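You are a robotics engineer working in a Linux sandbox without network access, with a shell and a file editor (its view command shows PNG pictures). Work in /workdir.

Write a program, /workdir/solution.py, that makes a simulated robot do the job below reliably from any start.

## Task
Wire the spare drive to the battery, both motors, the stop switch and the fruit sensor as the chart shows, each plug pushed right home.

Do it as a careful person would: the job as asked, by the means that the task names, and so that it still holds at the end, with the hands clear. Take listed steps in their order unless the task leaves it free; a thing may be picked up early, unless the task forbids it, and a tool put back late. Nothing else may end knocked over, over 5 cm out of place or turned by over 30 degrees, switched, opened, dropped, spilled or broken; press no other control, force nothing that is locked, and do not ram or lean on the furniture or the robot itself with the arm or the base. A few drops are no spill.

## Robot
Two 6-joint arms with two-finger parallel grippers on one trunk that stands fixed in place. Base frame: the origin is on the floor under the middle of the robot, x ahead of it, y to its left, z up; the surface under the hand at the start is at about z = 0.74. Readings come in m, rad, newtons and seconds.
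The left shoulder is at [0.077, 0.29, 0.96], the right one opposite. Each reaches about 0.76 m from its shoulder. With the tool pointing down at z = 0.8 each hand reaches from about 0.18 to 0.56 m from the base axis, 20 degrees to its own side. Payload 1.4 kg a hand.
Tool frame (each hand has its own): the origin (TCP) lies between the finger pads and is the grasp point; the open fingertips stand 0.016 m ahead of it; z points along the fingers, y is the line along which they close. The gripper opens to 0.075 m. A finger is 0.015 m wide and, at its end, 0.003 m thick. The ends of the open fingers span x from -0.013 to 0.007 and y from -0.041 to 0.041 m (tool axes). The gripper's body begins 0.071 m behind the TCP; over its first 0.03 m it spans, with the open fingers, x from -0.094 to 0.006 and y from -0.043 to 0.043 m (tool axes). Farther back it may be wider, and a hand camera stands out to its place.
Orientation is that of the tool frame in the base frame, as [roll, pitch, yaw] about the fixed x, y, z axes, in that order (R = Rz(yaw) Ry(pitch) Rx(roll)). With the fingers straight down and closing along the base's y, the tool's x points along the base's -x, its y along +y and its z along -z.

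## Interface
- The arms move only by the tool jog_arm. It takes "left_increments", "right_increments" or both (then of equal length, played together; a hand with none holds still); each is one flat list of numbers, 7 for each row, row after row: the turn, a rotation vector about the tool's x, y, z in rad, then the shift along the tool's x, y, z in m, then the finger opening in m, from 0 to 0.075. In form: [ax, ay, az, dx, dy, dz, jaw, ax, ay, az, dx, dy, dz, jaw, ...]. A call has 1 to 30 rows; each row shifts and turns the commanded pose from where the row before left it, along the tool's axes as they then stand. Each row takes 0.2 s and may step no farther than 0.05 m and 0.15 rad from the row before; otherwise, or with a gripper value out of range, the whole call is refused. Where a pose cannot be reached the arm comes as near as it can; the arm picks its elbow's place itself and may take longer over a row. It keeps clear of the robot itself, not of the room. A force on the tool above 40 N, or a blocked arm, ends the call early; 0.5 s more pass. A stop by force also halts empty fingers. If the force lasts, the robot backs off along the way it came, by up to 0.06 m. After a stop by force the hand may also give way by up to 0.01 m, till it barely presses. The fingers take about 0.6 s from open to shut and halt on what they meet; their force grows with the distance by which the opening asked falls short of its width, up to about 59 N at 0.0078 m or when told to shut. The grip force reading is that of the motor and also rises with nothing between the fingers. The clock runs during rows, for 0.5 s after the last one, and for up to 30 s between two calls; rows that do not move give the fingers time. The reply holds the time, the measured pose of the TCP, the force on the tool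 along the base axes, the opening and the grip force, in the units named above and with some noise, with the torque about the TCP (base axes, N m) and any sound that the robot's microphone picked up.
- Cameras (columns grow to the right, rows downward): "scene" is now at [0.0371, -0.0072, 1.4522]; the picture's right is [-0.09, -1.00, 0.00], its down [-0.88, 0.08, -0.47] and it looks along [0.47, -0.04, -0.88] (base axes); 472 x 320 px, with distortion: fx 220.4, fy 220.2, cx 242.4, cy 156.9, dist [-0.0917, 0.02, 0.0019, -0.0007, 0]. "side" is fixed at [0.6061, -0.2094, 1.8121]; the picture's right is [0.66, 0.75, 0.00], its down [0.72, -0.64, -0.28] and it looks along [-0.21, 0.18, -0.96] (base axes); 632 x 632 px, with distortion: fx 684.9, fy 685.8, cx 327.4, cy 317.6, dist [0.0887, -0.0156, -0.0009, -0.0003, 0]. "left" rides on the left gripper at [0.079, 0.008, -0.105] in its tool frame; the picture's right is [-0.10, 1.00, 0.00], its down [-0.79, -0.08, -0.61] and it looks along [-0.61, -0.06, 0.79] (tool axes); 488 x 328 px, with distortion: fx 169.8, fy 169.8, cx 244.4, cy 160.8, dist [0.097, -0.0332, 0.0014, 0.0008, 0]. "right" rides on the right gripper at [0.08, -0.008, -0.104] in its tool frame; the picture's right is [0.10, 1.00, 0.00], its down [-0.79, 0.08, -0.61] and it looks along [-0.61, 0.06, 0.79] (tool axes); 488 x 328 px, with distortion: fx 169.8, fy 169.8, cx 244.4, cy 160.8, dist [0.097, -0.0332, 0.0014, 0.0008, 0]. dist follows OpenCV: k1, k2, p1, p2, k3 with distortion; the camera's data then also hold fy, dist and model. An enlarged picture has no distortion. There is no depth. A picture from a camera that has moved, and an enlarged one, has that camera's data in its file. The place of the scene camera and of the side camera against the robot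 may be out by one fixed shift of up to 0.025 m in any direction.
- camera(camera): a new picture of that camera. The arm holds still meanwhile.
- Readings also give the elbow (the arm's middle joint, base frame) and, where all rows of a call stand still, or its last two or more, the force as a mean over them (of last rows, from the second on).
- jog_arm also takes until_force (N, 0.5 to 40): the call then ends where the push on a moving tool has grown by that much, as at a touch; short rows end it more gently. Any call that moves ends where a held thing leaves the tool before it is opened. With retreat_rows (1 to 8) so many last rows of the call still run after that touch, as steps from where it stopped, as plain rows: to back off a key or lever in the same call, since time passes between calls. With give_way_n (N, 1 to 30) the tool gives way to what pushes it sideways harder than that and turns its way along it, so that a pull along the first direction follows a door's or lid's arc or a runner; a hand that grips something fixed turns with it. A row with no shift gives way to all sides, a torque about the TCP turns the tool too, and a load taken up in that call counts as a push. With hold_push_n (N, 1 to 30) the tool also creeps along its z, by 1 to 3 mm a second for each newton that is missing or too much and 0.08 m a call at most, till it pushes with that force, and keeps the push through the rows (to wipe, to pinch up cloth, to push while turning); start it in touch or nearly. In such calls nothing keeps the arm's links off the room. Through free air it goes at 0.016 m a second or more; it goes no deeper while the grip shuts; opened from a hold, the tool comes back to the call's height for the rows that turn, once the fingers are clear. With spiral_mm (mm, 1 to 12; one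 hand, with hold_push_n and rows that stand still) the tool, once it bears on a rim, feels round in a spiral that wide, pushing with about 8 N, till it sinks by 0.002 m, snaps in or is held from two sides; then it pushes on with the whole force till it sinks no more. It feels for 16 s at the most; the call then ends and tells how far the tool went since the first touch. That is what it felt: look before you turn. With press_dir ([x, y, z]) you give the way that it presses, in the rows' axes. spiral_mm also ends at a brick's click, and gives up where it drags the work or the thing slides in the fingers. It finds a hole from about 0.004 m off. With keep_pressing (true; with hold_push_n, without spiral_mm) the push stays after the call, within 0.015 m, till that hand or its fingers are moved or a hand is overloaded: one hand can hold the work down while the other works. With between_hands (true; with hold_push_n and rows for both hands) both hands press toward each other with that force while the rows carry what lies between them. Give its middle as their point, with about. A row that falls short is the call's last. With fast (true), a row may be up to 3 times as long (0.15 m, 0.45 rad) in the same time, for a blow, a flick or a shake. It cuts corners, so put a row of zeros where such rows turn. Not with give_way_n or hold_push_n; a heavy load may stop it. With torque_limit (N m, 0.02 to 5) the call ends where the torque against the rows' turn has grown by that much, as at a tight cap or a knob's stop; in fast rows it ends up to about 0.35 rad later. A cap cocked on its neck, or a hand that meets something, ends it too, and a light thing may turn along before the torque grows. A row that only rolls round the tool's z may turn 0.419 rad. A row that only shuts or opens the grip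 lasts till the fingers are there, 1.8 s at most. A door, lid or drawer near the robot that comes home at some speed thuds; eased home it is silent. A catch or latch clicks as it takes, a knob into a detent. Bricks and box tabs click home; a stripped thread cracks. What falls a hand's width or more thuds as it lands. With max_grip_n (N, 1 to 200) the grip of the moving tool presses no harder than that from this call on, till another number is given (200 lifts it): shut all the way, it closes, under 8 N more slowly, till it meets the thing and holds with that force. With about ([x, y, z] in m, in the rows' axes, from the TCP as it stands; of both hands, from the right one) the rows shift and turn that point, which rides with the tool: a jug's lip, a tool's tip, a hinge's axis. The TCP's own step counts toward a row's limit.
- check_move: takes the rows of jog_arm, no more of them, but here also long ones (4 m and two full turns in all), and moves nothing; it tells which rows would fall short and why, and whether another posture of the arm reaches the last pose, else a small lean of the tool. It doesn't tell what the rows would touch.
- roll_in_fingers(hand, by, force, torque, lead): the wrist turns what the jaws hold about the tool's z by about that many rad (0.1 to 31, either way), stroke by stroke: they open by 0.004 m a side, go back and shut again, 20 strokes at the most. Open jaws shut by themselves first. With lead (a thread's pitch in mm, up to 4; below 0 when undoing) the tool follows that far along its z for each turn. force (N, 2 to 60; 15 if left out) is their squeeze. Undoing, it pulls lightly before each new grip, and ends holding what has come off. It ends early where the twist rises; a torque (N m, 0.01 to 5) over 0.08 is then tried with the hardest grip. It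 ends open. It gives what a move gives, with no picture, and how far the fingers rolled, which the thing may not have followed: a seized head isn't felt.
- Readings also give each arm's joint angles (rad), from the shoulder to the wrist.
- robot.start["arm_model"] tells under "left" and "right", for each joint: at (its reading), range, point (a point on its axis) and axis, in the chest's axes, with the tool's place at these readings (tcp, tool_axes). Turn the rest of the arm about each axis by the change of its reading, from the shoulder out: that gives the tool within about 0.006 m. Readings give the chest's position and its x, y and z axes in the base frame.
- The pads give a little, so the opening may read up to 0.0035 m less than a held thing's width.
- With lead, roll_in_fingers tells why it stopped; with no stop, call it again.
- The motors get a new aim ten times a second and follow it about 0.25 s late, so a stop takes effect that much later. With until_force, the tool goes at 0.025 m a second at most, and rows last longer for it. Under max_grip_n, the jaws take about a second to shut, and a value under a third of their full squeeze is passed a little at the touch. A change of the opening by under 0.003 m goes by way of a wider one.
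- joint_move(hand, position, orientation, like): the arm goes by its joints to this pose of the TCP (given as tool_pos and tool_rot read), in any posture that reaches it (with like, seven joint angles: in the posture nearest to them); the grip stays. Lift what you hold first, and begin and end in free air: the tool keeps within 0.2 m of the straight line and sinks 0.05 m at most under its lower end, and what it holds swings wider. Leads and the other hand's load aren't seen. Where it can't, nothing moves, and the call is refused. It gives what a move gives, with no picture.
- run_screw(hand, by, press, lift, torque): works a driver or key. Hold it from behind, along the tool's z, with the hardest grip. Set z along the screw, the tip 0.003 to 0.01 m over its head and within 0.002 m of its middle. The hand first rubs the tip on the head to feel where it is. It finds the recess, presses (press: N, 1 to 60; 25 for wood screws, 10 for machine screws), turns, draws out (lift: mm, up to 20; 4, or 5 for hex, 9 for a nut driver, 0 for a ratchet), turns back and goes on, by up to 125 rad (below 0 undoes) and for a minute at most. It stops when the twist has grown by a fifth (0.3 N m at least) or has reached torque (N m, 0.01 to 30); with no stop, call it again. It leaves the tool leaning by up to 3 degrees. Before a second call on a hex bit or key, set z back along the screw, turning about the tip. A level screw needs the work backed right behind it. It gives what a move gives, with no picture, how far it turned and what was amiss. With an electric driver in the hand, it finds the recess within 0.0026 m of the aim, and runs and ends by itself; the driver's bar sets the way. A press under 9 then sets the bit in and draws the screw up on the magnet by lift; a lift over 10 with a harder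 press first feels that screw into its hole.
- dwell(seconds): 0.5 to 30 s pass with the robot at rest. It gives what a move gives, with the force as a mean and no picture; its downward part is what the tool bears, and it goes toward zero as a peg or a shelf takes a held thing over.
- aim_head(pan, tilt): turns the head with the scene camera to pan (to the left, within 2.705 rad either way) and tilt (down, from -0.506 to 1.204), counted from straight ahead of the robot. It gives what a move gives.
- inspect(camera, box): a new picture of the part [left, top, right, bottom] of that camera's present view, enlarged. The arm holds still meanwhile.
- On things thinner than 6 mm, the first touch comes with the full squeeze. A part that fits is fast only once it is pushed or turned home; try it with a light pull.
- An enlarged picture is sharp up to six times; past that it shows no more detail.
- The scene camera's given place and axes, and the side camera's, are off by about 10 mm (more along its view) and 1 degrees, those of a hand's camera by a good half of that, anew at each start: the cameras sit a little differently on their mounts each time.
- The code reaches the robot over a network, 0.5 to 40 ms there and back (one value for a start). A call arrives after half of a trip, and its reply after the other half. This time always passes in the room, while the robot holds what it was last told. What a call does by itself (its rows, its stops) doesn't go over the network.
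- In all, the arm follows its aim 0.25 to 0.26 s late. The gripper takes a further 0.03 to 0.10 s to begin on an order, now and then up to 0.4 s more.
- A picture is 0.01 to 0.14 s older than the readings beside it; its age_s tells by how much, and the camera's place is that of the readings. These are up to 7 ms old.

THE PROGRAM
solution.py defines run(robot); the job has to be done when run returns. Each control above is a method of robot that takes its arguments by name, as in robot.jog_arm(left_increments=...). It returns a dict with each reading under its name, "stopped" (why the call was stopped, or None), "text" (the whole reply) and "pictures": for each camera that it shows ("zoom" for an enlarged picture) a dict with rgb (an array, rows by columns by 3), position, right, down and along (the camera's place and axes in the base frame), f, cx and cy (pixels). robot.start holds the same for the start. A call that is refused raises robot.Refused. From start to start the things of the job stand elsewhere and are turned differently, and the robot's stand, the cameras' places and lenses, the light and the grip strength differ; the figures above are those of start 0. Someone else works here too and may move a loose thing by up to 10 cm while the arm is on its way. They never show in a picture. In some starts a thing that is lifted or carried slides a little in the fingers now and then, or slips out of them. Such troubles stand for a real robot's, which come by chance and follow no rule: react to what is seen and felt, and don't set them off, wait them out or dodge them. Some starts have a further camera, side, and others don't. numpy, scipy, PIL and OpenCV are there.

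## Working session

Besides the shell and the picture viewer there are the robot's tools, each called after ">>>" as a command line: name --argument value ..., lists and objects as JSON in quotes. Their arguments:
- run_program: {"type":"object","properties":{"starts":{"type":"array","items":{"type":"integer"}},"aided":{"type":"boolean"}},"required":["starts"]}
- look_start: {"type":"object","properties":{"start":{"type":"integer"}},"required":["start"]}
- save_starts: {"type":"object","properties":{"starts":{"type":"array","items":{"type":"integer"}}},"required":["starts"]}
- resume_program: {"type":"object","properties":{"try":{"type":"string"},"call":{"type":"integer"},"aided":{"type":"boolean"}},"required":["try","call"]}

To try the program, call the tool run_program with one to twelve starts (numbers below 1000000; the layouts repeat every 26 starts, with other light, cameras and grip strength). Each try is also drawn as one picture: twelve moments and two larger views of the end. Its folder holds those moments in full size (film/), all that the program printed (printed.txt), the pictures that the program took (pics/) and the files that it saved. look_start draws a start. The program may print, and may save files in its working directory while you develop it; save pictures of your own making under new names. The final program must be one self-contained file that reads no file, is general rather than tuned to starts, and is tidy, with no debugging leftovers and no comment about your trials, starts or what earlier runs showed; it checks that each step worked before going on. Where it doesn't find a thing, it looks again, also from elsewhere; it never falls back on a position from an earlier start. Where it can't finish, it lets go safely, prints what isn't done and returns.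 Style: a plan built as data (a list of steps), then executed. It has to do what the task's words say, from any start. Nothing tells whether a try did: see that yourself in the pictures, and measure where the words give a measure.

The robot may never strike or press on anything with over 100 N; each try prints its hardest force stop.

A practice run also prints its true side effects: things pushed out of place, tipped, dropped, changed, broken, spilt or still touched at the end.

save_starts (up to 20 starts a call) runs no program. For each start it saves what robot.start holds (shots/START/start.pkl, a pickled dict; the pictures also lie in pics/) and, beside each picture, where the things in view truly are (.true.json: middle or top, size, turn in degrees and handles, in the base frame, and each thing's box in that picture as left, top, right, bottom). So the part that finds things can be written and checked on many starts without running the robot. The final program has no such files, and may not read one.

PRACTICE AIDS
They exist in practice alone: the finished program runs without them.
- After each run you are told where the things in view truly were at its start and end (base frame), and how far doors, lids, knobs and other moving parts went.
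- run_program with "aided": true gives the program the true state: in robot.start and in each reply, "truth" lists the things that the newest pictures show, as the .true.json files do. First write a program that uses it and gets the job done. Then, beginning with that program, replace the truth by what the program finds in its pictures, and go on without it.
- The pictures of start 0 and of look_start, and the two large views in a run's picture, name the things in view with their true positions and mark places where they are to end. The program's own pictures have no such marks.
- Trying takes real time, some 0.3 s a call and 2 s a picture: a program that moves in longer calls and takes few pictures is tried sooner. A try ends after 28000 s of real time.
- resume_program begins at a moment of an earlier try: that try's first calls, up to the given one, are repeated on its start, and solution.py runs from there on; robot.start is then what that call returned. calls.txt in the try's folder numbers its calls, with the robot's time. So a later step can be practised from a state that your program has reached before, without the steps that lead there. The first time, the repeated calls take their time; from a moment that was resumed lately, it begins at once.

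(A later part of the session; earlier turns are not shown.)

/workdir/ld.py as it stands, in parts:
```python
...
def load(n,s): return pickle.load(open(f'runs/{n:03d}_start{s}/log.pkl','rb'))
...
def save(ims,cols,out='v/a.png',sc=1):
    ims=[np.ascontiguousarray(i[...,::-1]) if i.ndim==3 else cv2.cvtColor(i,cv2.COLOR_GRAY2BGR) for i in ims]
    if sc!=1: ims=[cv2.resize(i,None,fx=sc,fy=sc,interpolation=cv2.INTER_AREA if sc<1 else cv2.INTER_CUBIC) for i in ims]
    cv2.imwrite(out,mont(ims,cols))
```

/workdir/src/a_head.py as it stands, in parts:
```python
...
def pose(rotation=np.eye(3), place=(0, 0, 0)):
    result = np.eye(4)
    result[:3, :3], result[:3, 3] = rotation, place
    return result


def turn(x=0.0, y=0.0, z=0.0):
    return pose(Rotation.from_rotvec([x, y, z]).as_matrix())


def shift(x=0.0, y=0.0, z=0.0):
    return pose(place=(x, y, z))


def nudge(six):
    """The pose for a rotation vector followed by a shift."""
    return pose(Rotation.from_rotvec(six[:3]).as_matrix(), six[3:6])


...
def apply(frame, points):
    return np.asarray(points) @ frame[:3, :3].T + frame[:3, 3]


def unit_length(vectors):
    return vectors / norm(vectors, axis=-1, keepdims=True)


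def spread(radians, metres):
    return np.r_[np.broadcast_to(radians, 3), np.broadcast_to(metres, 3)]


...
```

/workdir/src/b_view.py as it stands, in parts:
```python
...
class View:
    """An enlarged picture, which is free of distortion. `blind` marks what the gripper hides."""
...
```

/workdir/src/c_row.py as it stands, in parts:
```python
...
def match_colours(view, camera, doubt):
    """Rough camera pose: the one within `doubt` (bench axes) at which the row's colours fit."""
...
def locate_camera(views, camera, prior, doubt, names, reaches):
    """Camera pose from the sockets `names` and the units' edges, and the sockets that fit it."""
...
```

```bash
cd /workdir && cat src/c_row.py dev.py base0.py kinlib.py ld.py t1.py
```

```text
# ---------------------------------------------------------------- finding the row of units

def unit_boxes():
    """Low and high corners of the units, followed by those of what stands on them."""
    low = [(0, u.y - u.width / 2, 0) for u in UNITS]
    high = [(u.depth, u.y + u.width / 2, u.height) for u in UNITS]
    low += [(u.top[0], u.y - u.top[1], u.height) for u in UNITS]
    high += [(u.depth, u.y + u.top[1], u.top[2]) for u in UNITS]
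    return np.array(low), np.array(high)


def colour_spots():
    """Points on the units' fronts and on the table round them, with their usual log colour."""
    spots = []
    for unit in UNITS:
        across = unit.y + np.linspace(-1, 1, int(unit.width / 0.009)) * (unit.width / 2 - 0.004)
        spots += [((0, y, z), unit.rgb) for y in across for z in (0.005, 0.016, 0.03, 0.05, 0.069)]
        spots += [((x, y, 0), TABLE_RGB) for y in across for x in (-0.006, -0.02)]
        spots += [((x, unit.y + side * (unit.width / 2 + 0.012), 0), TABLE_RGB)
                  for side in (-1, 1) for x in (-0.006, 0, 0.006)]
    places, colours = zip(*spots)
    return np.array(places), np.log(np.array(colours) + 20.0)


def rounded_edges():
    """Points on the axes of the units' upright and lower edges, their two faces, and the unit."""
    edges = []
    for index, unit in enumerate(UNITS):
        low, size = BOX_LOW[index], BOX_HIGH[index] - BOX_LOW[index]
        for axis, sides in product(range(3), product((0, 1), repeat=2)):
            others = [k for k in range(3) if k != axis]
            if axis != 2 and sides[1] == 1:
                continue
            faces = np.eye(3)[others] * (2 * np.array(sides)[:, None] - 1)
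            for along in np.arange(0.006, size[axis] - 0.005, 0.005):
                place = low - UNIT_ROUNDING * faces.sum(axis=0)
                place[others] += size[others] * sides
                place[axis] += along
                edges.append((place, *faces, index))
    return [np.array(column) for column in zip(*edges)]


BOX_LOW, BOX_HIGH = unit_boxes()
SPOT_PLACES, SPOT_COLOURS = colour_spots()
EDGE_PLACES, EDGE_FACE_A, EDGE_FACE_B, EDGE_UNIT = rounded_edges()

# Points of the bench, each seen `offset` along `normal` in a picture of focal length 1.
Sightings = namedtuple("Sightings", "points normals offsets weights")


def match_colours(view, camera, doubt):
    """Rough camera pose: the one within `doubt` (bench axes) at which the row's colours fit."""
    random = np.random.default_rng(0)
    image = cv2.GaussianBlur(np.log(view.rgb + 20), (0, 0), 1.5)
    eye = camera[:3, 3]
    trials = random.standard_normal((4000, 6))
    for _ in range(8):
        turns = Rotation.from_rotvec(trials[:, :3] * doubt[:3]).as_matrix() @ camera[:3, :3]
        pixels = view.pixels((SPOT_PLACES - eye - (trials[:, 3:] * doubt[3:])[:, None]) @ turns)
        seen = view.shows(pixels)
        count = seen.sum(axis=1)
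        errors = (sample(image, pixels) - SPOT_COLOURS) * seen[..., None]
        errors -= errors.sum(axis=1, keepdims=True) / np.maximum(count, 1)[:, None, None]
        costs = (np.minimum(norm(errors, axis=-1), 0.8) * seen).sum(axis=1)
        costs = (costs + 0.8 * 20) / (count + 20) + 0.002 * (trials ** 2).sum(axis=1)
        best = trials[np.argsort(costs)[:40]]
        trials = random.multivariate_normal(best[:10].mean(axis=0), 1.3 * np.cov(best.T), 800)
    six = best[:10].mean(axis=0) * doubt
    return pose(turn(*six[:3])[:3, :3] @ camera[:3, :3], eye + six[3:])


def find_socket(view, camera, name, reach):
    """The ray (camera frame) to a socket's rim, sought within `reach` of its place, or None."""
    unit, place = SOCKETS[name]
    cell = 0.0002
    half, small = int((0.0055 + reach) / cell), int(0.0055 / cell)
    steps = np.arange(-half, half + 1) * cell
    front = place + np.stack(np.broadcast_arrays(0, steps[None], steps[:, None]), axis=-1)
    pixels = view.pixels(apply(inv(camera), front))
    if not view.shows(pixels[half, half], margin=0.004 * view.f / norm(place - camera[:3, 3])):
        return None
    radius = np.hypot(*np.meshgrid(*[np.arange(-small, small + 1) * cell] * 2))
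    pattern = np.select([radius < HOLE_RADIUS, radius < RIM_RADIUS], [45, 150], np.mean(unit.rgb))
    blur = 0.7 / norm(pixels[[half, half + 1], [half + 1, half]] - pixels[half, half], axis=1)
    pattern = cv2.GaussianBlur(pattern.astype(np.float32), (0, 0), blur[0], sigmaY=blur[1])
    scores = cv2.matchTemplate(sample(view.rgb.mean(axis=2), pixels), pattern, cv2.TM_CCOEFF_NORMED)
    _, score, _, (column, row) = cv2.minMaxLoc(scores)
    if score < 0.6 or not 0 < min(column, row) <= max(column, row) < len(scores) - 1:
        return None
    y = column + peak_offset(*scores[row, column - 1:column + 2]) + small - half
    z = row + peak_offset(*scores[row - 1:row + 2, column]) + small - half
    found = apply(inv(camera), place + [0, y * cell, z * cell])
    return found / found[2]


def sight_sockets(view, camera, names, reach):
    rays = {name: find_socket(view, camera, name, reach) for name in names}
    rays = {name: ray for name, ray in rays.items() if ray is not None}
    points = np.array([SOCKETS[name].place for name in rays for _ in "uv"]).reshape(-1, 3)
    offsets = np.array([ray[:2] for ray in rays.values()]).ravel()
    weights = np.full(len(offsets), view.f / 0.25)
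    return Sightings(points, np.tile(np.eye(2), (len(rays), 1)), offsets, weights), set(rays)


def sight_outlines(view, camera, reach):
    """Measures those edges of the units that stand out against the table or the background."""
    eye, to_camera = camera[:3, 3], inv(camera)
    sight = EDGE_PLACES - eye
    tangents = np.cross(EDGE_FACE_A, EDGE_FACE_B)
    outward = unit_length(np.cross(tangents, sight))
    outward *= np.sign((outward * (EDGE_FACE_A + EDGE_FACE_B)).sum(axis=1))[:, None]
    points = EDGE_PLACES + UNIT_ROUNDING * outward
    on_outline = (sight * EDGE_FACE_A).sum(axis=1) * (sight * EDGE_FACE_B).sum(axis=1) < 0
    ends = [(corner[:, None] - eye) / (points - eye) for corner in (BOX_LOW - 1e-3, BOX_HIGH + 1e-3)]
    crossed = np.minimum(*ends).max(axis=-1) < np.maximum(*ends).min(axis=-1)
    crossed[EDGE_UNIT, np.arange(len(points))] = False
    reach = max(2.0, reach * view.f / norm(eye[[0, 2]]))
    pixels = view.pixels(apply(to_camera, points))
    keep = on_outline & ~crossed.any(axis=0) & view.shows(pixels, reach + 4)
    if not keep.any():
        return Sightings(np.zeros((0, 3)), np.zeros((0, 2)), np.zeros(0), np.zeros(0))
    points, pixels = points[keep], pixels[keep]
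    along = view.pixels(apply(to_camera, points + 1e-3 * tangents[keep])) - pixels
    normals = unit_length(along)[:, ::-1] * [1, -1]
    distances, strengths = view.edges(pixels, normals, reach)
    offsets = (view.rays(pixels)[:, :2] * normals).sum(axis=1) + distances / view.f
    return Sightings(points, normals, offsets, (strengths > 0.05) * view.f / 0.8)


def locate_camera(views, camera, prior, doubt, names, reaches):
    """Camera pose from the sockets `names` and the units' edges, and the sockets that fit it."""
    for socket_reach, edge_reach in reaches:
        parts = [sight_sockets(view, camera, names, socket_reach)[0] for view in views]
        if edge_reach:
            parts += [sight_outlines(view, camera, edge_reach) for view in views]
        seen = Sightings(*map(np.concatenate, zip(*parts)))

        def misfit(trial):
            points = apply(inv(trial), seen.points)
            along = (points[:, :2] / points[:, 2:] * seen.normals).sum(axis=1)
            return (along - seen.offsets) * seen.weights

        camera = fit_pose(camera, misfit, prior, doubt, outlier=socket_reach / 0.001)
    return camera, set().union(*[sight_sockets(view, camera, names, 0.001)[1] for view in views])


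WIDE_SEARCH = [(0.010, 0), (0.006, 0.004), (0.003, 0.0025), (0.002, 0.0015)]
NEAR_SEARCH = [(0.005, 0), (0.003, 0.002), (0.002, 0.0015)]

import glob,pickle,time
exec(''.join(open(f).read() for f in sorted(glob.glob('/workdir/src/[a-g]_*.py'))))
from ld import *
np.set_printoptions(precision=4, suppress=True, linewidth=170)
def mkview(p):
    p=dict(p)
    if 'dist' in p:
        K=np.array([[p['f'],0,p['cx']],[0,p['fy'],p['cy']],[0,0,1]]);K2=K.copy();K2[1,1]=K[0,0]
        v0=cv2.undistort(np.full(p['rgb'].shape[:2],255,np.uint8),K,np.array(p['dist']),None,K2)
        p['rgb']=cv2.undistort(p['rgb'],K,np.array(p['dist']),None,K2)
        v=View(p);v.blind[cv2.erode(v0,np.ones((9,9)))<255]=1;return v
    return View(p)
def toolpose(st,side): return pose(Rotation.from_euler('xyz',st[side+'_tool_rot']).as_matrix(),st[side+'_tool_pos'])
def maskfingers(v,jaw,mount):
    parts=[[(x,s*(jaw/2+y),z) for x,y,z in [(.007,0,.016),(-.005,0,.016),(.007,.003,.016),(.008,.008,-.01),(.008,0,-.07),(-.07,0,-.06),(.008,.032,-.065),(-.07,.032,-.065)]] for s in(1,-1)]
    parts.append([(x,y,z) for x in(-.09,.008) for y in(-.07,.07) for z in(-.06,-.12)])
    for p in parts: v.mask_out(apply(inv(mount),p),0.02)
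def drawrow(v,T):
    im=v.rgb.astype(np.uint8).copy();im[v.blind>0]//=2
    for p in v.pixels(apply(inv(T),sight_outlines(v,T,.002).points)): cv2.circle(im,tuple(int(round(a)) for a in p),0,(255,0,255),-1)
    for s in SOCKETS.values():
        p=v.pixels(apply(inv(T),s.place));cv2.circle(im,tuple(int(round(a)) for a in p),1,(0,255,0),-1)
    return im
def rdeg(A,B): return np.degrees(Rotation.from_matrix(A[:3,:3]@B[:3,:3].T).as_rotvec()).round(1)
import numpy as np, cv2, pickle, time
from scipy.spatial.transform import Rotation as Rot
np.set_printoptions(precision=4, suppress=True, linewidth=160)
def rpy(r): return Rot.from_euler('xyz', r).as_matrix()
def Rz(a): return Rot.from_rotvec([0,0,a]).as_matrix()
def Ry(a): return Rot.from_rotvec([0,a,0]).as_matrix()
DOWN=np.diag([-1.,1,-1])
class Arm:
    def __init__(s,robot,side):
        s.r=robot; s.side=side; s.last=robot.start
        s.p=np.array(robot.start[side+'_tool_pos']); s.R=rpy(robot.start[side+'_tool_rot']); s.jaw=0.075
    def meas(s): return np.array(s.last[s.side+'_tool_pos']), rpy(s.last[s.side+'_tool_rot'])
    def rows(s,p,R,jaw,step=0.04,astep=0.12):
        p=np.array(p,float)
        rv=Rot.from_matrix(s.R.T@R).as_rotvec()
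        n=int(max(1,np.ceil(np.linalg.norm(p-s.p)/step),np.ceil(np.linalg.norm(rv)/astep)))
        out=[];Rc=s.R
        for i in range(n):
            d=Rc.T@((p-s.p)/n)
            out.append([*(rv/n),*d,jaw]); Rc=Rc@Rot.from_rotvec(rv/n).as_matrix()
        return out
    def go(s,p,R,jaw=None,step=0.04,astep=0.12,**kw):
        if jaw is not None: s.jaw=jaw
        rows=s.rows(p,R,s.jaw,step,astep)
        for i in range(0,len(rows),30):
            s.last=s.r.jog_arm(**{s.side+'_increments':[float(x) for r in rows[i:i+30] for x in r]},**kw)
        s.p=np.array(p,float); s.R=R
        mp,mR=s.meas()
        if VERB: print(s.side,'go',s.p,'err',(mp-s.p)*1000,'rot',np.degrees(Rot.from_matrix(mR@R.T).as_rotvec()),'F',s.last[s.side+'_ft_force'],s.last['stopped'],'t',s.last['time_s'])
        return s.last
LOG=[];VERB=False
def keep(name,r):
    LOG.append((name,r)); return r
def dump():
    pickle.dump(LOG,open('log.pkl','wb'))
def T(yaw,tilt): return Rz(np.radians(yaw))@Ry(-np.radians(tilt))@DOWN
def shot(robot,A,cam,box=None,name=''):
    r=robot.camera(camera=cam) if box is None else robot.inspect(camera=cam,box=[float(b) for b in box])
    pic=list(r['pictures'].values())[0]
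    LOG.append(dict(name=name,cam=cam,box=box,pic=pic,truth=r.get('truth'),state={k:v for k,v in A.last.items() if k not in('pictures','text','arm_model')}))
    return pic
def camR(p): return np.array([p['right'],p['down'],p['along']]).T
def onz(p,uv,z):
    K=np.array([[p['f'],0,p['cx']],[0,p.get('fy',p['f']),p['cy']],[0,0,1]])
    n=cv2.undistortPoints(np.array(uv,float).reshape(-1,1,2),K,np.array(p.get('dist',np.zeros(5)),float))[:,0]
    d=np.c_[n,np.ones(len(n))]@camR(p).T
    return p['position']+d*((z-p['position'][2])/d[:,2:])
def proj(p,P):
    K=np.array([[p['f'],0,p['cx']],[0,p.get('fy',p['f']),p['cy']],[0,0,1]])
    c=(np.atleast_2d(P)-p['position'])@camR(p)
    return cv2.projectPoints(c,np.zeros(3),np.zeros(3),K,np.array(p.get('dist',np.zeros(5)),float))[0][:,0]
def boxof(p,P):
    uv=proj(p,np.array(P,float)); h,w=p['rgb'].shape[:2]
    return [max(0,uv[:,0].min()),max(0,uv[:,1].min()),min(w,uv[:,0].max()),min(h,uv[:,1].max())]
def rv(v): return Rot.from_rotvec(v).as_matrix()
def Rz(a): return rv([0,0,a])
def Ry(a): return rv([0,a,0])
DOWN=np.diag([-1.,1,-1])
IDX=[0,1,3,4,5,6]
class Kin:
    def __init__(s,start,side):
        m=start['arm_model'][side]
        s.at=np.array(m['at'])[IDX]; s.rng=np.array(m['range'])[IDX]
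        s.pt=np.array(m['point'])[IDX]+np.array(start['chest position']); s.ax=np.array(m['axis'])[IDX]
        s.ax/=np.linalg.norm(s.ax,axis=1)[:,None]
        s.p0=np.array(m['tcp'])+np.array(start['chest position']); s.R0=Rot.from_matrix(np.array(m['tool_axes']).T).as_matrix()
    def fk(s,q,jac=False):
        R=np.eye(3);t=np.zeros(3);A=[];P=[]
        for i in range(6):
            A.append(R@s.ax[i]);P.append(R@s.pt[i]+t)
            Ri=rv(s.ax[i]*(q[i]-s.at[i])); t=t+R@(s.pt[i]-Ri@s.pt[i]); R=R@Ri
        p=R@s.p0+t
        if jac:
            A=np.array(A);P=np.array(P)
            return p,R@s.R0,np.vstack([np.cross(A,p-P).T,A.T]),P
        return p,R@s.R0
    def ik(s,p,R,q=None):
        q=s.at.copy() if q is None else q.copy()
        for it in range(60):
            pp,RR,J,_=s.fk(q,True)
            e=np.r_[p-pp,0.3*Rot.from_matrix(R@RR.T).as_rotvec()];J[3:]*=0.3
            if np.linalg.norm(e)<1e-5:break
            dq=np.linalg.solve(J.T@J+1e-4*np.eye(6),J.T@e)
            dq*=min(1,0.5/np.abs(dq).max())
            q=np.clip(q+dq,s.rng[:,0],s.rng[:,1])
        return q,np.linalg.norm(e),np.minimum(q-s.rng[:,0],s.rng[:,1]-q).min()
import pickle,glob,cv2,numpy as np
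from mont import mont
def load(n,s): return pickle.load(open(f'runs/{n:03d}_start{s}/log.pkl','rb'))
def starts(n): return sorted(int(d.split('start')[1]) for d in glob.glob(f'runs/{n:03d}_start*'))
def save(ims,cols,out='v/a.png',sc=1):
    ims=[np.ascontiguousarray(i[...,::-1]) if i.ndim==3 else cv2.cvtColor(i,cv2.COLOR_GRAY2BGR) for i in ims]
    if sc!=1: ims=[cv2.resize(i,None,fx=sc,fy=sc,interpolation=cv2.INTER_AREA if sc<1 else cv2.INTER_CUBIC) for i in ims]
    cv2.imwrite(out,mont(ims,cols))
from dev import *
for s in starts(6):
    L=load(6,s)
    w=mkview([e for e in L if e['name']=='wide'][0]['pic'])
    t=time.time();T0=shift(-.53,0,-.74)@w.told_pose
    T=match_colours(w,T0,np.array([.005,.005,.02,.04,.07,.01]))
    vs=[View(e['pic']) for e in L if e['name']=='row']
    T,n=locate_camera(vs,T,T0,spread(.03,1),SOCKETS,WIDE_SEARCH)
    B=w.told_pose@inv(T);print(s,B[:3,3],rdeg(B,np.eye(4)),len(n),time.time()-t)
    B=shift(*B[:2,3],.74)
    H=[e for e in L if e['name'].startswith('hand')]
    for a,z in zip(H[::2],H[1::2]):
        t=time.time();vs=[mkview(a['pic']),mkview(z['pic'])];mount=inv(toolpose(a['state'],a['cam']))@vs[0].told_pose
        for v in vs: maskfingers(v,.075,mount)
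        T0=inv(B)@vs[0].told_pose
        T=match_colours(vs[0],T0,spread(.04,[.012,.015,.004]))
        T,n=locate_camera(vs,T,T0,spread(.04,[.015,.02,.006]),SOCKETS,WIDE_SEARCH)
        print('  ',a['cam'],len(n),rdeg(T,T0),((T[:3,3]-T0[:3,3])*1e3).round(1),'%.1f'%(time.time()-t))
```

View /workdir/start0/pics/000_scene.png

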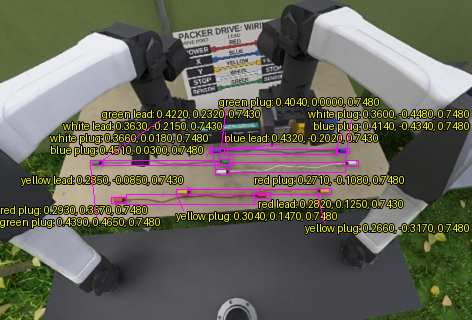

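```bash
cd /workdir && cat exp5.py; cat shots/0/pics/*scene*.true.json | head -c 3000; ls shots/0 shots/0/pics; cat runs/006_start0/calls.txt | head -30
```

```text
def run(robot):
    L=Arm(robot,'left');R=Arm(robot,'right')
    LOG.append(dict(name='start',start={k:v for k,v in robot.start.items() if k!='pictures'}))
    R.go([0.30,-0.25,0.95],T(45,20))
    L.go([0.33,0.12,0.86],T(0,0),jaw=0.016)
    R.go([0.34,-0.03,0.87],T(90,45))
    for yaw,j in ((0,0.016),(-90,0.016),(-90,0.04)):
        L.go([0.33,0.12,0.87],T(yaw,0),jaw=j)
        R.last=robot.dwell(seconds=0.5)
        w=shot(robot,R,'right',name='w')
        p=np.array(R.last['left_tool_pos'])
        shot(robot,R,'right',boxof(w,[p+[0.12,0,0.11],p+[-0.06,0,-0.04]]),name='side')
    dump()
{"time_s": 0.0, "things": [{"name": "red lead", "centre": [0.282, 0.125, 0.743], "corners": [[0.292, 0.335, 0.748], [0.272, -0.085, 0.748], [0.272, -0.085, 0.748], [0.292, 0.335, 0.748]], "top_z": 0.748, "box": [126, 194, 254, 204]}, {"name": "red plug", "centre": [0.293, 0.357, 0.748], "size": [0.016, 0.016, 0.05], "yaw": 135.0, "tilt": 90, "foot_top_z": [0.74, 0.756], "box": [111, 197, 126, 203]}, {"name": "red plug", "centre": [0.271, -0.108, 0.748], "size": [0.016, 0.016, 0.05], "yaw": 51.0, "tilt": 90, "foot_top_z": [0.74, 0.756], "box": [254, 192, 270, 198]}, {"name": "blue lead", "centre": [0.432, -0.202, 0.743], "corners": [[0.449, 0.008, 0.748], [0.416, -0.411, 0.748], [0.416, -0.411, 0.748], [0.449, 0.008, 0.748]], "top_z": 0.748, "box": [224, 149, 337, 154]}, {"name": "blue plug", "centre": [0.451, 0.03, 0.748], "size": [0.016, 0.016, 0.05], "yaw": 39.0, "tilt": 90, "foot_top_z": [0.74, 0.756], "box": [210, 148, 224, 153]}, {"name": "blue plug", "centre": [0.414, -0.434, 0.748], "size": [0.016, 0.016, 0.05], "yaw":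 119.0, "tilt": 90, "foot_top_z": [0.74, 0.756], "box": [336, 148, 349, 153]}, {"name": "yellow lead", "centre": [0.285, -0.085, 0.743], "corners": [[0.303, 0.124, 0.748], [0.268, -0.294, 0.748], [0.268, -0.294, 0.748], [0.303, 0.124, 0.748]], "top_z": 0.748, "box": [190, 189, 317, 194]}, {"name": "yellow plug", "centre": [0.304, 0.147, 0.748], "size": [0.016, 0.016, 0.05], "yaw": 105.0, "tilt": 90, "foot_top_z": [0.74, 0.756], "box": [176, 189, 191, 194]}, {"name": "yellow plug", "centre": [0.266, -0.317, 0.748], "size": [0.016, 0.016, 0.05], "yaw": 143.0, "tilt": 90, "foot_top_z": [0.74, 0.756], "box": [317, 188, 331, 194]}, {"name": "white lead", "centre": [0.363, -0.215, 0.743], "corners": [[0.365, -0.005, 0.748], [0.361, -0.425, 0.748], [0.361, -0.425, 0.748], [0.365, -0.005, 0.748]], "top_z": 0.748, "box": [229, 162, 345, 172]}, {"name": "white plug", "centre": [0.366, 0.018, 0.748], "size": [0.016, 0.016, 0.05], "yaw": 82.0, "tilt": 90, "foot_top_z": [0.74, 0.756], "box": [215, 169, 229, 175]}, {"name": "white plug", "centre": [0.36, -0.448, 0.748], "size": [0.016, 0.016, 0.05], "yaw": 51.0, "tilt": 90, "foot_top_z": [0.74, 0.756], "box": [345, 160, 358, 166]}, {"name": "green lead", "centre": [0.422, 0.232, 0.743], "corners": [[0.437, 0.442, 0.748], [0.406, 0.023, 0.748], [0.406, 0.023, 0.748], [0.437, 0.442, 0.748]], "top_z": 0.748, "box": [102, 160, 219, 165]}, {"name": "green plug", "centre": [0.439, 0.465, 0.748], "size": [0.016, 0.016, 0.05], "yaw": 60.0, "tilt": 90, "foot_top_z": [0.74, 0.756], "box": [90, 160, 103, 165]}, {"name": "green plug", "centre": [0.404, 0.0, 0.748], "size": [0.016, 0.016, 0.05], "yaw": 64.0, "tilt": 90, "foot_top_z": [0.74, 0.756], "box": [219, 159, 233, 164]}]}shots/0:
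pics
start.pkl

shots/0/pics:
000_left.json
000_left.png
000_left.true.json
000_right.json
000_right.png
000_right.true.json
000_scene.json
000_scene.png
000_scene.true.json
000_side.json
000_side.png
000_side.true.json
1 3.0 s jog_arm
2 5.7 s jog_arm
3 6.7 s aim_head
4 6.8 s camera
5 6.8 s inspect
6 6.8 s inspect
7 6.8 s inspect
8 6.8 s inspect
9 6.8 s inspect
10 6.8 s inspect
11 6.9 s inspect
12 9.2 s jog_arm
13 10.1 s jog_arm
14 11.1 s dwell
15 11.1 s camera
16 11.1 s inspect
17 12.5 s jog_arm
18 13.4 s jog_arm
19 14.4 s dwell
20 14.4 s camera
21 14.4 s inspect
22 15.8 s jog_arm
23 16.7 s jog_arm
24 17.7 s dwell
25 17.7 s camera
26 17.7 s inspect
27 20.4 s jog_arm
28 22.7 s jog_arm
29 23.7 s jog_arm
30 24.7 s dwell
```

```bash
cd /workdir && cat exp3.py | head -60; cat > q.py <<'E'
from dev import *
L=load(6,0)
print([(e['name'],e.get('cam')) for e in L])
save([e['pic']['rgb'] for e in L if e['name'] in('wide','mid','row','leads')],3)
E
python3 q.py
```

```text
def T(yaw,tilt): return Rz(np.radians(yaw))@Ry(-np.radians(tilt))@DOWN
def run(robot):
    L=Arm(robot,'left');K=Kin(robot.start,'left')
    L.go([0.38,0.25,0.88],T(0,35))
    q0,e,m=K.ik(L.p,L.R)
    def goq(q,**kw):
        p,R=K.fk(q); rows=L.rows(p,R,0.075)
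        L.last=robot.jog_arm(left_increments=[float(x) for r in rows for x in r]); L.p=p;L.R=R
        qm=np.array(L.last['left_joint angles'])[IDX]
        print('cmd',(q-q0)*1000,'meas',np.round((qm-q0)*1000),L.last['left_ft_force'],L.last['time_s'])
    for a in (0,.005,.01,.015,.02,.03,.04,.05,.06,.07,.08,.08,.07,.06,.05,.04,.03,.02,.01,0,-.01,-.02,-.03,-.04,-.042,-.044,-.046,-.048,0.06,0.06,-0.06,-0.06,0.0):
        goq(q0+a)
    for i in range(3):
        r=robot.dwell(seconds=2); print(np.round((np.array(r['left_joint angles'])[IDX]-q0)*1000))
[('start', None), ('wide', 'scene'), ('mid', 'scene'), ('bench', None), ('row', 'scene'), ('row', 'scene'), ('row', 'scene'), ('leads', 'scene'), ('leads', 'scene'), ('leads', 'scene'), ('hand', 'left'), ('handz', 'left'), ('hand', 'left'), ('handz', 'left'), ('hand', 'left'), ('handz', 'left'), ('hand', 'right'), ('handz', 'right'), ('hand', 'right'), ('handz', 'right'), ('hand', 'right'), ('handz', 'right')]
```

View /workdir/v/a.png

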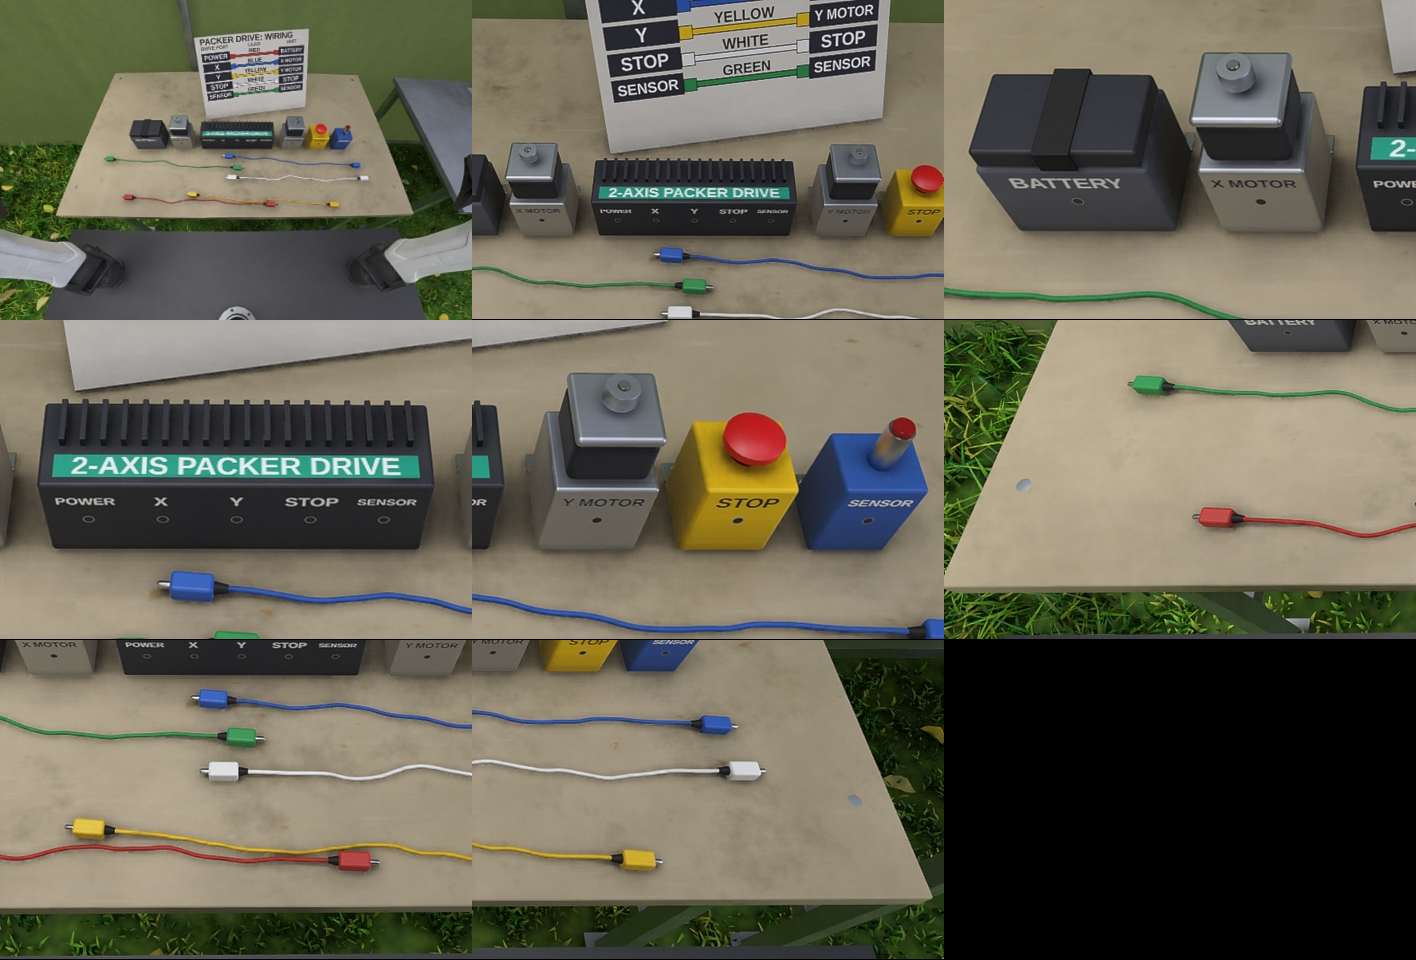

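```bash
cd /workdir && cat > src/d_arm.py <<'E'

# ---------------------------------------------------------------- moving an arm

JOINTS = [0, 1, 3, 4, 5, 6]
FRICTION = np.array([7, 15, 15, 16, 11, 11]) * 1e-3  # by how much each joint trails its command
ROW_TURN, ROW_SHIFT = 0.12, 0.04
JAW_OPEN = 0.075


def hand_pose(place, heading, lean):
    """The tool with its fingers down, then swung forward by `lean` and turned to `heading`."""
    return shift(*place) @ turn(z=heading) @ turn(y=np.pi - lean)


def between(first, second, share):
    six = gap(first, second) * share
    return first @ nudge(six)


class Chain:
    """The kinematics of one arm, in the base frame."""

    def __init__(self, start, side):
        model = start["arm_model"][side]
        chest = pose(np.transpose(start["chest axes"]), start["chest position"])
        self.rest = np.array(model["at"])[JOINTS]
        self.low, self.high = np.array(model["range"])[JOINTS].T
        self.pivots = apply(chest, model["point"])[JOINTS]
        self.axes = unit_length(np.array(model["axis"])[JOINTS] @ chest[:3, :3].T)
        self.skews = np.array([np.cross(np.eye(3), axis) for axis in self.axes])
        axes = Rotation.from_matrix(np.transpose(model["tool_axes"])).as_matrix()
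        self.rest_tool = chest @ pose(axes, model["tcp"])

    def links(self, angles):
        """The tool's pose, and a point on each joint's axis with its direction."""
        change = (angles - self.rest)[:, None, None]
        turns = np.eye(3) + np.sin(change) * self.skews
        turns += (1 - np.cos(change)) * self.skews @ self.skews
        frame, pivots, axes = np.eye(4), [], []
        for rotation, pivot, axis in zip(turns, self.pivots, self.axes):
            pivots.append(frame[:3, :3] @ pivot + frame[:3, 3])
            axes.append(frame[:3, :3] @ axis)
            frame = frame @ pose(rotation, pivot - rotation @ pivot)
        return frame @ self.rest_tool, np.array(pivots), np.array(axes)

    def tool(self, angles):
        return self.links(angles)[0]

    def solve(self, goal, angles, free=np.ones(6), turn_weight=0.3):
        """The angles that come nearest to `goal` by the `free` joints, and by how far they miss."""
        for _ in range(40):
            tool, pivots, axes = self.links(angles)
            twist = Rotation.from_matrix(goal[:3, :3] @ tool[:3, :3].T).as_rotvec()
            error = np.r_[goal[:3, 3] - tool[:3, 3], turn_weight * twist]
            rates = np.vstack([np.cross(axes, tool[:3, 3] - pivots).T, turn_weight * axes.T]) * free
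            step = np.linalg.solve(rates.T @ rates + 1e-4 * np.eye(6), rates.T @ error)
            step = np.clip(angles + step / max(1, 2 * abs(step).max()), self.low, self.high) - angles
            angles = angles + step
            if abs(step).max() < 1e-4:
                break
        return angles, norm(error)


class Arm:
    """Moves one arm by its readings. `lead` is how far each joint's command is ahead of it."""

    def __init__(self, robot, side):
        self.robot, self.side = robot, side
        self.chain = Chain(robot.start, side)
        self.reply = robot.start
        self.lead = np.zeros(6)
        self.jaw = JAW_OPEN

    def read(self, name):
        return np.array(self.reply[f"{self.side}_{name}"])

    @property
    def angles(self):
        return self.read("joint angles")[JOINTS]

    @property
    def tool(self):
        rotation = Rotation.from_euler("xyz", self.read("tool_rot")).as_matrix()
        return pose(rotation, self.read("tool_pos"))

    def jog(self, rows, **options):
        """Plays rows of turns and shifts. Tells whether they ran to their end."""
        for first in range(0, len(rows), 30):
            flat = [float(value) for row in rows[first:first + 30] for value in (*row, self.jaw)]
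            self.reply = self.robot.jog_arm(**{f"{self.side}_increments": flat}, **options)
            if self.reply["stopped"]:
                self.lead = np.zeros(6)
                return False
        return True

    def follow(self, path, rest=1, **options):
        """Goes through a list of joint angles, with each command ahead by the joint's friction."""
        rows, angles, lead = [], self.angles, self.lead
        aim = self.chain.tool(angles + lead)
        for goal in path:
            lead = np.where(abs(goal - angles) > 1e-3, np.sign(goal - angles) * FRICTION, lead)
            angles, first = goal, aim
            last = self.chain.tool(np.clip(goal + lead, self.chain.low, self.chain.high))
            six = gap(first, last)
            count = int(max(norm(six[:3]) / ROW_TURN, norm(six[3:]) / ROW_SHIFT)) + 1
            for step in range(count):
                ahead = between(first, last, (step + 1) / count)
                rows.append(gap(aim, ahead))
                aim = ahead
        done = self.jog(rows + [np.zeros(6)] * rest, **options)
        if done:
            self.lead = np.clip(angles + lead - self.angles, -FRICTION, FRICTION)
        return done

    def line(self, goals, stride=0.03):
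        """Joint angles along straight lines from the tool through `goals`."""
        path, tool = [self.angles], self.chain.tool(self.angles)
        for goal in goals:
            six = gap(tool, goal)
            count = int(max(norm(six[:3]) / (3 * stride), norm(six[3:]) / stride)) + 1
            for step in range(count):
                path.append(self.chain.solve(between(tool, goal, (step + 1) / count), path[-1])[0])
            tool = goal
        return path[1:]
E
cat > devrun.py <<'E'
import pickle,time
np.set_printoptions(precision=4, suppress=True, linewidth=170)
LOG=[]
def dump(): pickle.dump(LOG,open('log.pkl','wb'))
def state(r): return {k:v for k,v in r.items() if k not in('pictures','arm_model')}
def shot(robot,A,cam,box=None,name='',**kw):
    if box is None: box=[0,0,472,320] if cam=='scene' else [0,0,488,328]
    r=robot.inspect(camera=cam,box=[float(b) for b in box]); pic=r['pictures']['zoom']
    LOG.append(dict(name=name,cam=cam,box=box,pic=pic,truth=r.get('truth'),state=state(A.reply),**kw))
    return View(pic)
rad=np.radians
E
cat > exp6.py <<'E'
def run(robot):
    LOG.append(dict(name='start',start={k:v for k,v in robot.start.items() if k!='pictures'}))
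    A={s:Arm(robot,s) for s in('left','right')}
    for s,g in(('left',1),('right',-1)):
        A[s].follow(A[s].line([hand_pose((.15,g*.55,1.0),g*rad(20),0)]))
    robot.aim_head(pan=0,tilt=1.05)
    w=shot(robot,A['left'],'scene',name='wide')
    T0=shift(-.53,0,-.74)@w.told_pose
    T=match_colours(w,T0,np.array([.005,.005,.02,.04,.07,.01]))
    vs=[shot(robot,A['left'],'scene',b,name='row') for b in([100,80,220,162],[180,80,300,162],[260,80,380,162])]
    T,n=locate_camera(vs,T,T0,spread(.03,1),SOCKETS,WIDE_SEARCH)
    B=w.told_pose@inv(T);bx,by=B[:2,3];print(bx,by,len(n))
    LOG.append(dict(name='bench',B=B,T=T))
    for s,g in(('left',1),('right',-1)):
        a=A[s]
        P=[(bx-.07,.32,.865,0,38),(bx-.07,.2,.865,0,38),(bx-.07,.05,.865,0,38),(bx-.05,.05,.81,0,38),(bx-.05,.2,.81,0,38),(bx-.05,.32,.81,0,38),
           (bx-.15,.35,.82,40,38),(bx-.15,.4,.82,80,38),(bx-.2,.4,.82,80,20),(bx-.2,.3,.85,0,38),(bx-.15,.2,.82,-45,38),(bx-.15,.15,.82,-85,38),(bx-.15,0,.82,-85,38),(bx-.2,-.1,.82,-85,38),(bx-.07,.05,.865,0,38),(bx-.07,.32,.865,0,38)]
        for x,y,z,h,l in P:
            G=hand_pose((x,g*y,z),g*rad(h),rad(l))
            a.follow(a.line([G]),rest=3)
            E=[]
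            for k in range(3):
                q=a.chain.solve(G,a.angles)[0];E.append(np.round((a.angles-q)*1e3).astype(int))
                if k<2: a.follow([q],rest=2)
            if s=='left':print(*E,((a.chain.tool(a.angles)-G)[:3,3]*1e3).round(1))
            shot(robot,a,s,name='hand')
            shot(robot,a,s,[122,100,366,264],name='handz')
        a.follow(a.line([hand_pose((.15,g*.55,1.0),g*rad(20),0)]))
    print(robot.check_move(left_increments=[0,0,0,0,0,.01,.075])['text'])
    print(a.reply['text'])
    dump()
E
cat > mk.sh <<'E'
#!/bin/bash
cat src/[a-g]_*.py devrun.py $1 > solution.py
E
chmod +x mk.sh; ./mk.sh exp6.py; python3 -c "
from dev import *
st=pickle.load(open('shots/0/start.pkl','rb'));c=Chain(st,'left');print(c.tool(np.array(st['left_joint angles'])[JOINTS]),st['left_tool_pos'],hand_pose((0,0,0),0,.6));print(c.low,c.high,c.pivots,c.axes)
t=time.time();print(c.solve(hand_pose((.45,.3,.8),0,.66),c.rest),time.time()-t)"
```

```text
[[-1.      0.0072  0.0018  0.3102]
 [ 0.0072  0.9999 -0.0136  0.1198]
 [-0.0019 -0.0136 -0.9999  0.9928]
 [ 0.      0.      0.      1.    ]] [0.3102, 0.1198, 0.993] [[-0.8253  0.      0.5646  0.    ]
 [ 0.      1.      0.      0.    ]
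 [-0.5646  0.     -0.8253  0.    ]
 [ 0.      0.      0.      1.    ]]
[-2.5831 -1.5359  0.0349 -1.5359  0.0349 -2.0595] [3.0194 2.0595 3.0543 1.5359 3.1067 2.0595] [[0.0601 0.2999 0.919 ]
 [0.0772 0.2895 0.9599]
 [0.1382 0.2525 1.2141]
 [0.3533 0.1221 1.2333]
 [0.3877 0.1013 1.1597]
 [0.354  0.1212 1.124 ]] [[ 0.      0.     -1.    ]
 [ 0.5185  0.8551  0.    ]
 [ 0.5185  0.8551  0.    ]
 [ 0.5185  0.8551  0.    ]
 [ 0.855  -0.5185  0.0091]
 [-0.0022  0.0139  0.9999]]
(array([-0.0002,  0.3561,  2.3107, -0.1852,  1.5707, -0.    ]), np.float64(9.43432416082575e-06)) 0.0013263225555419922
```

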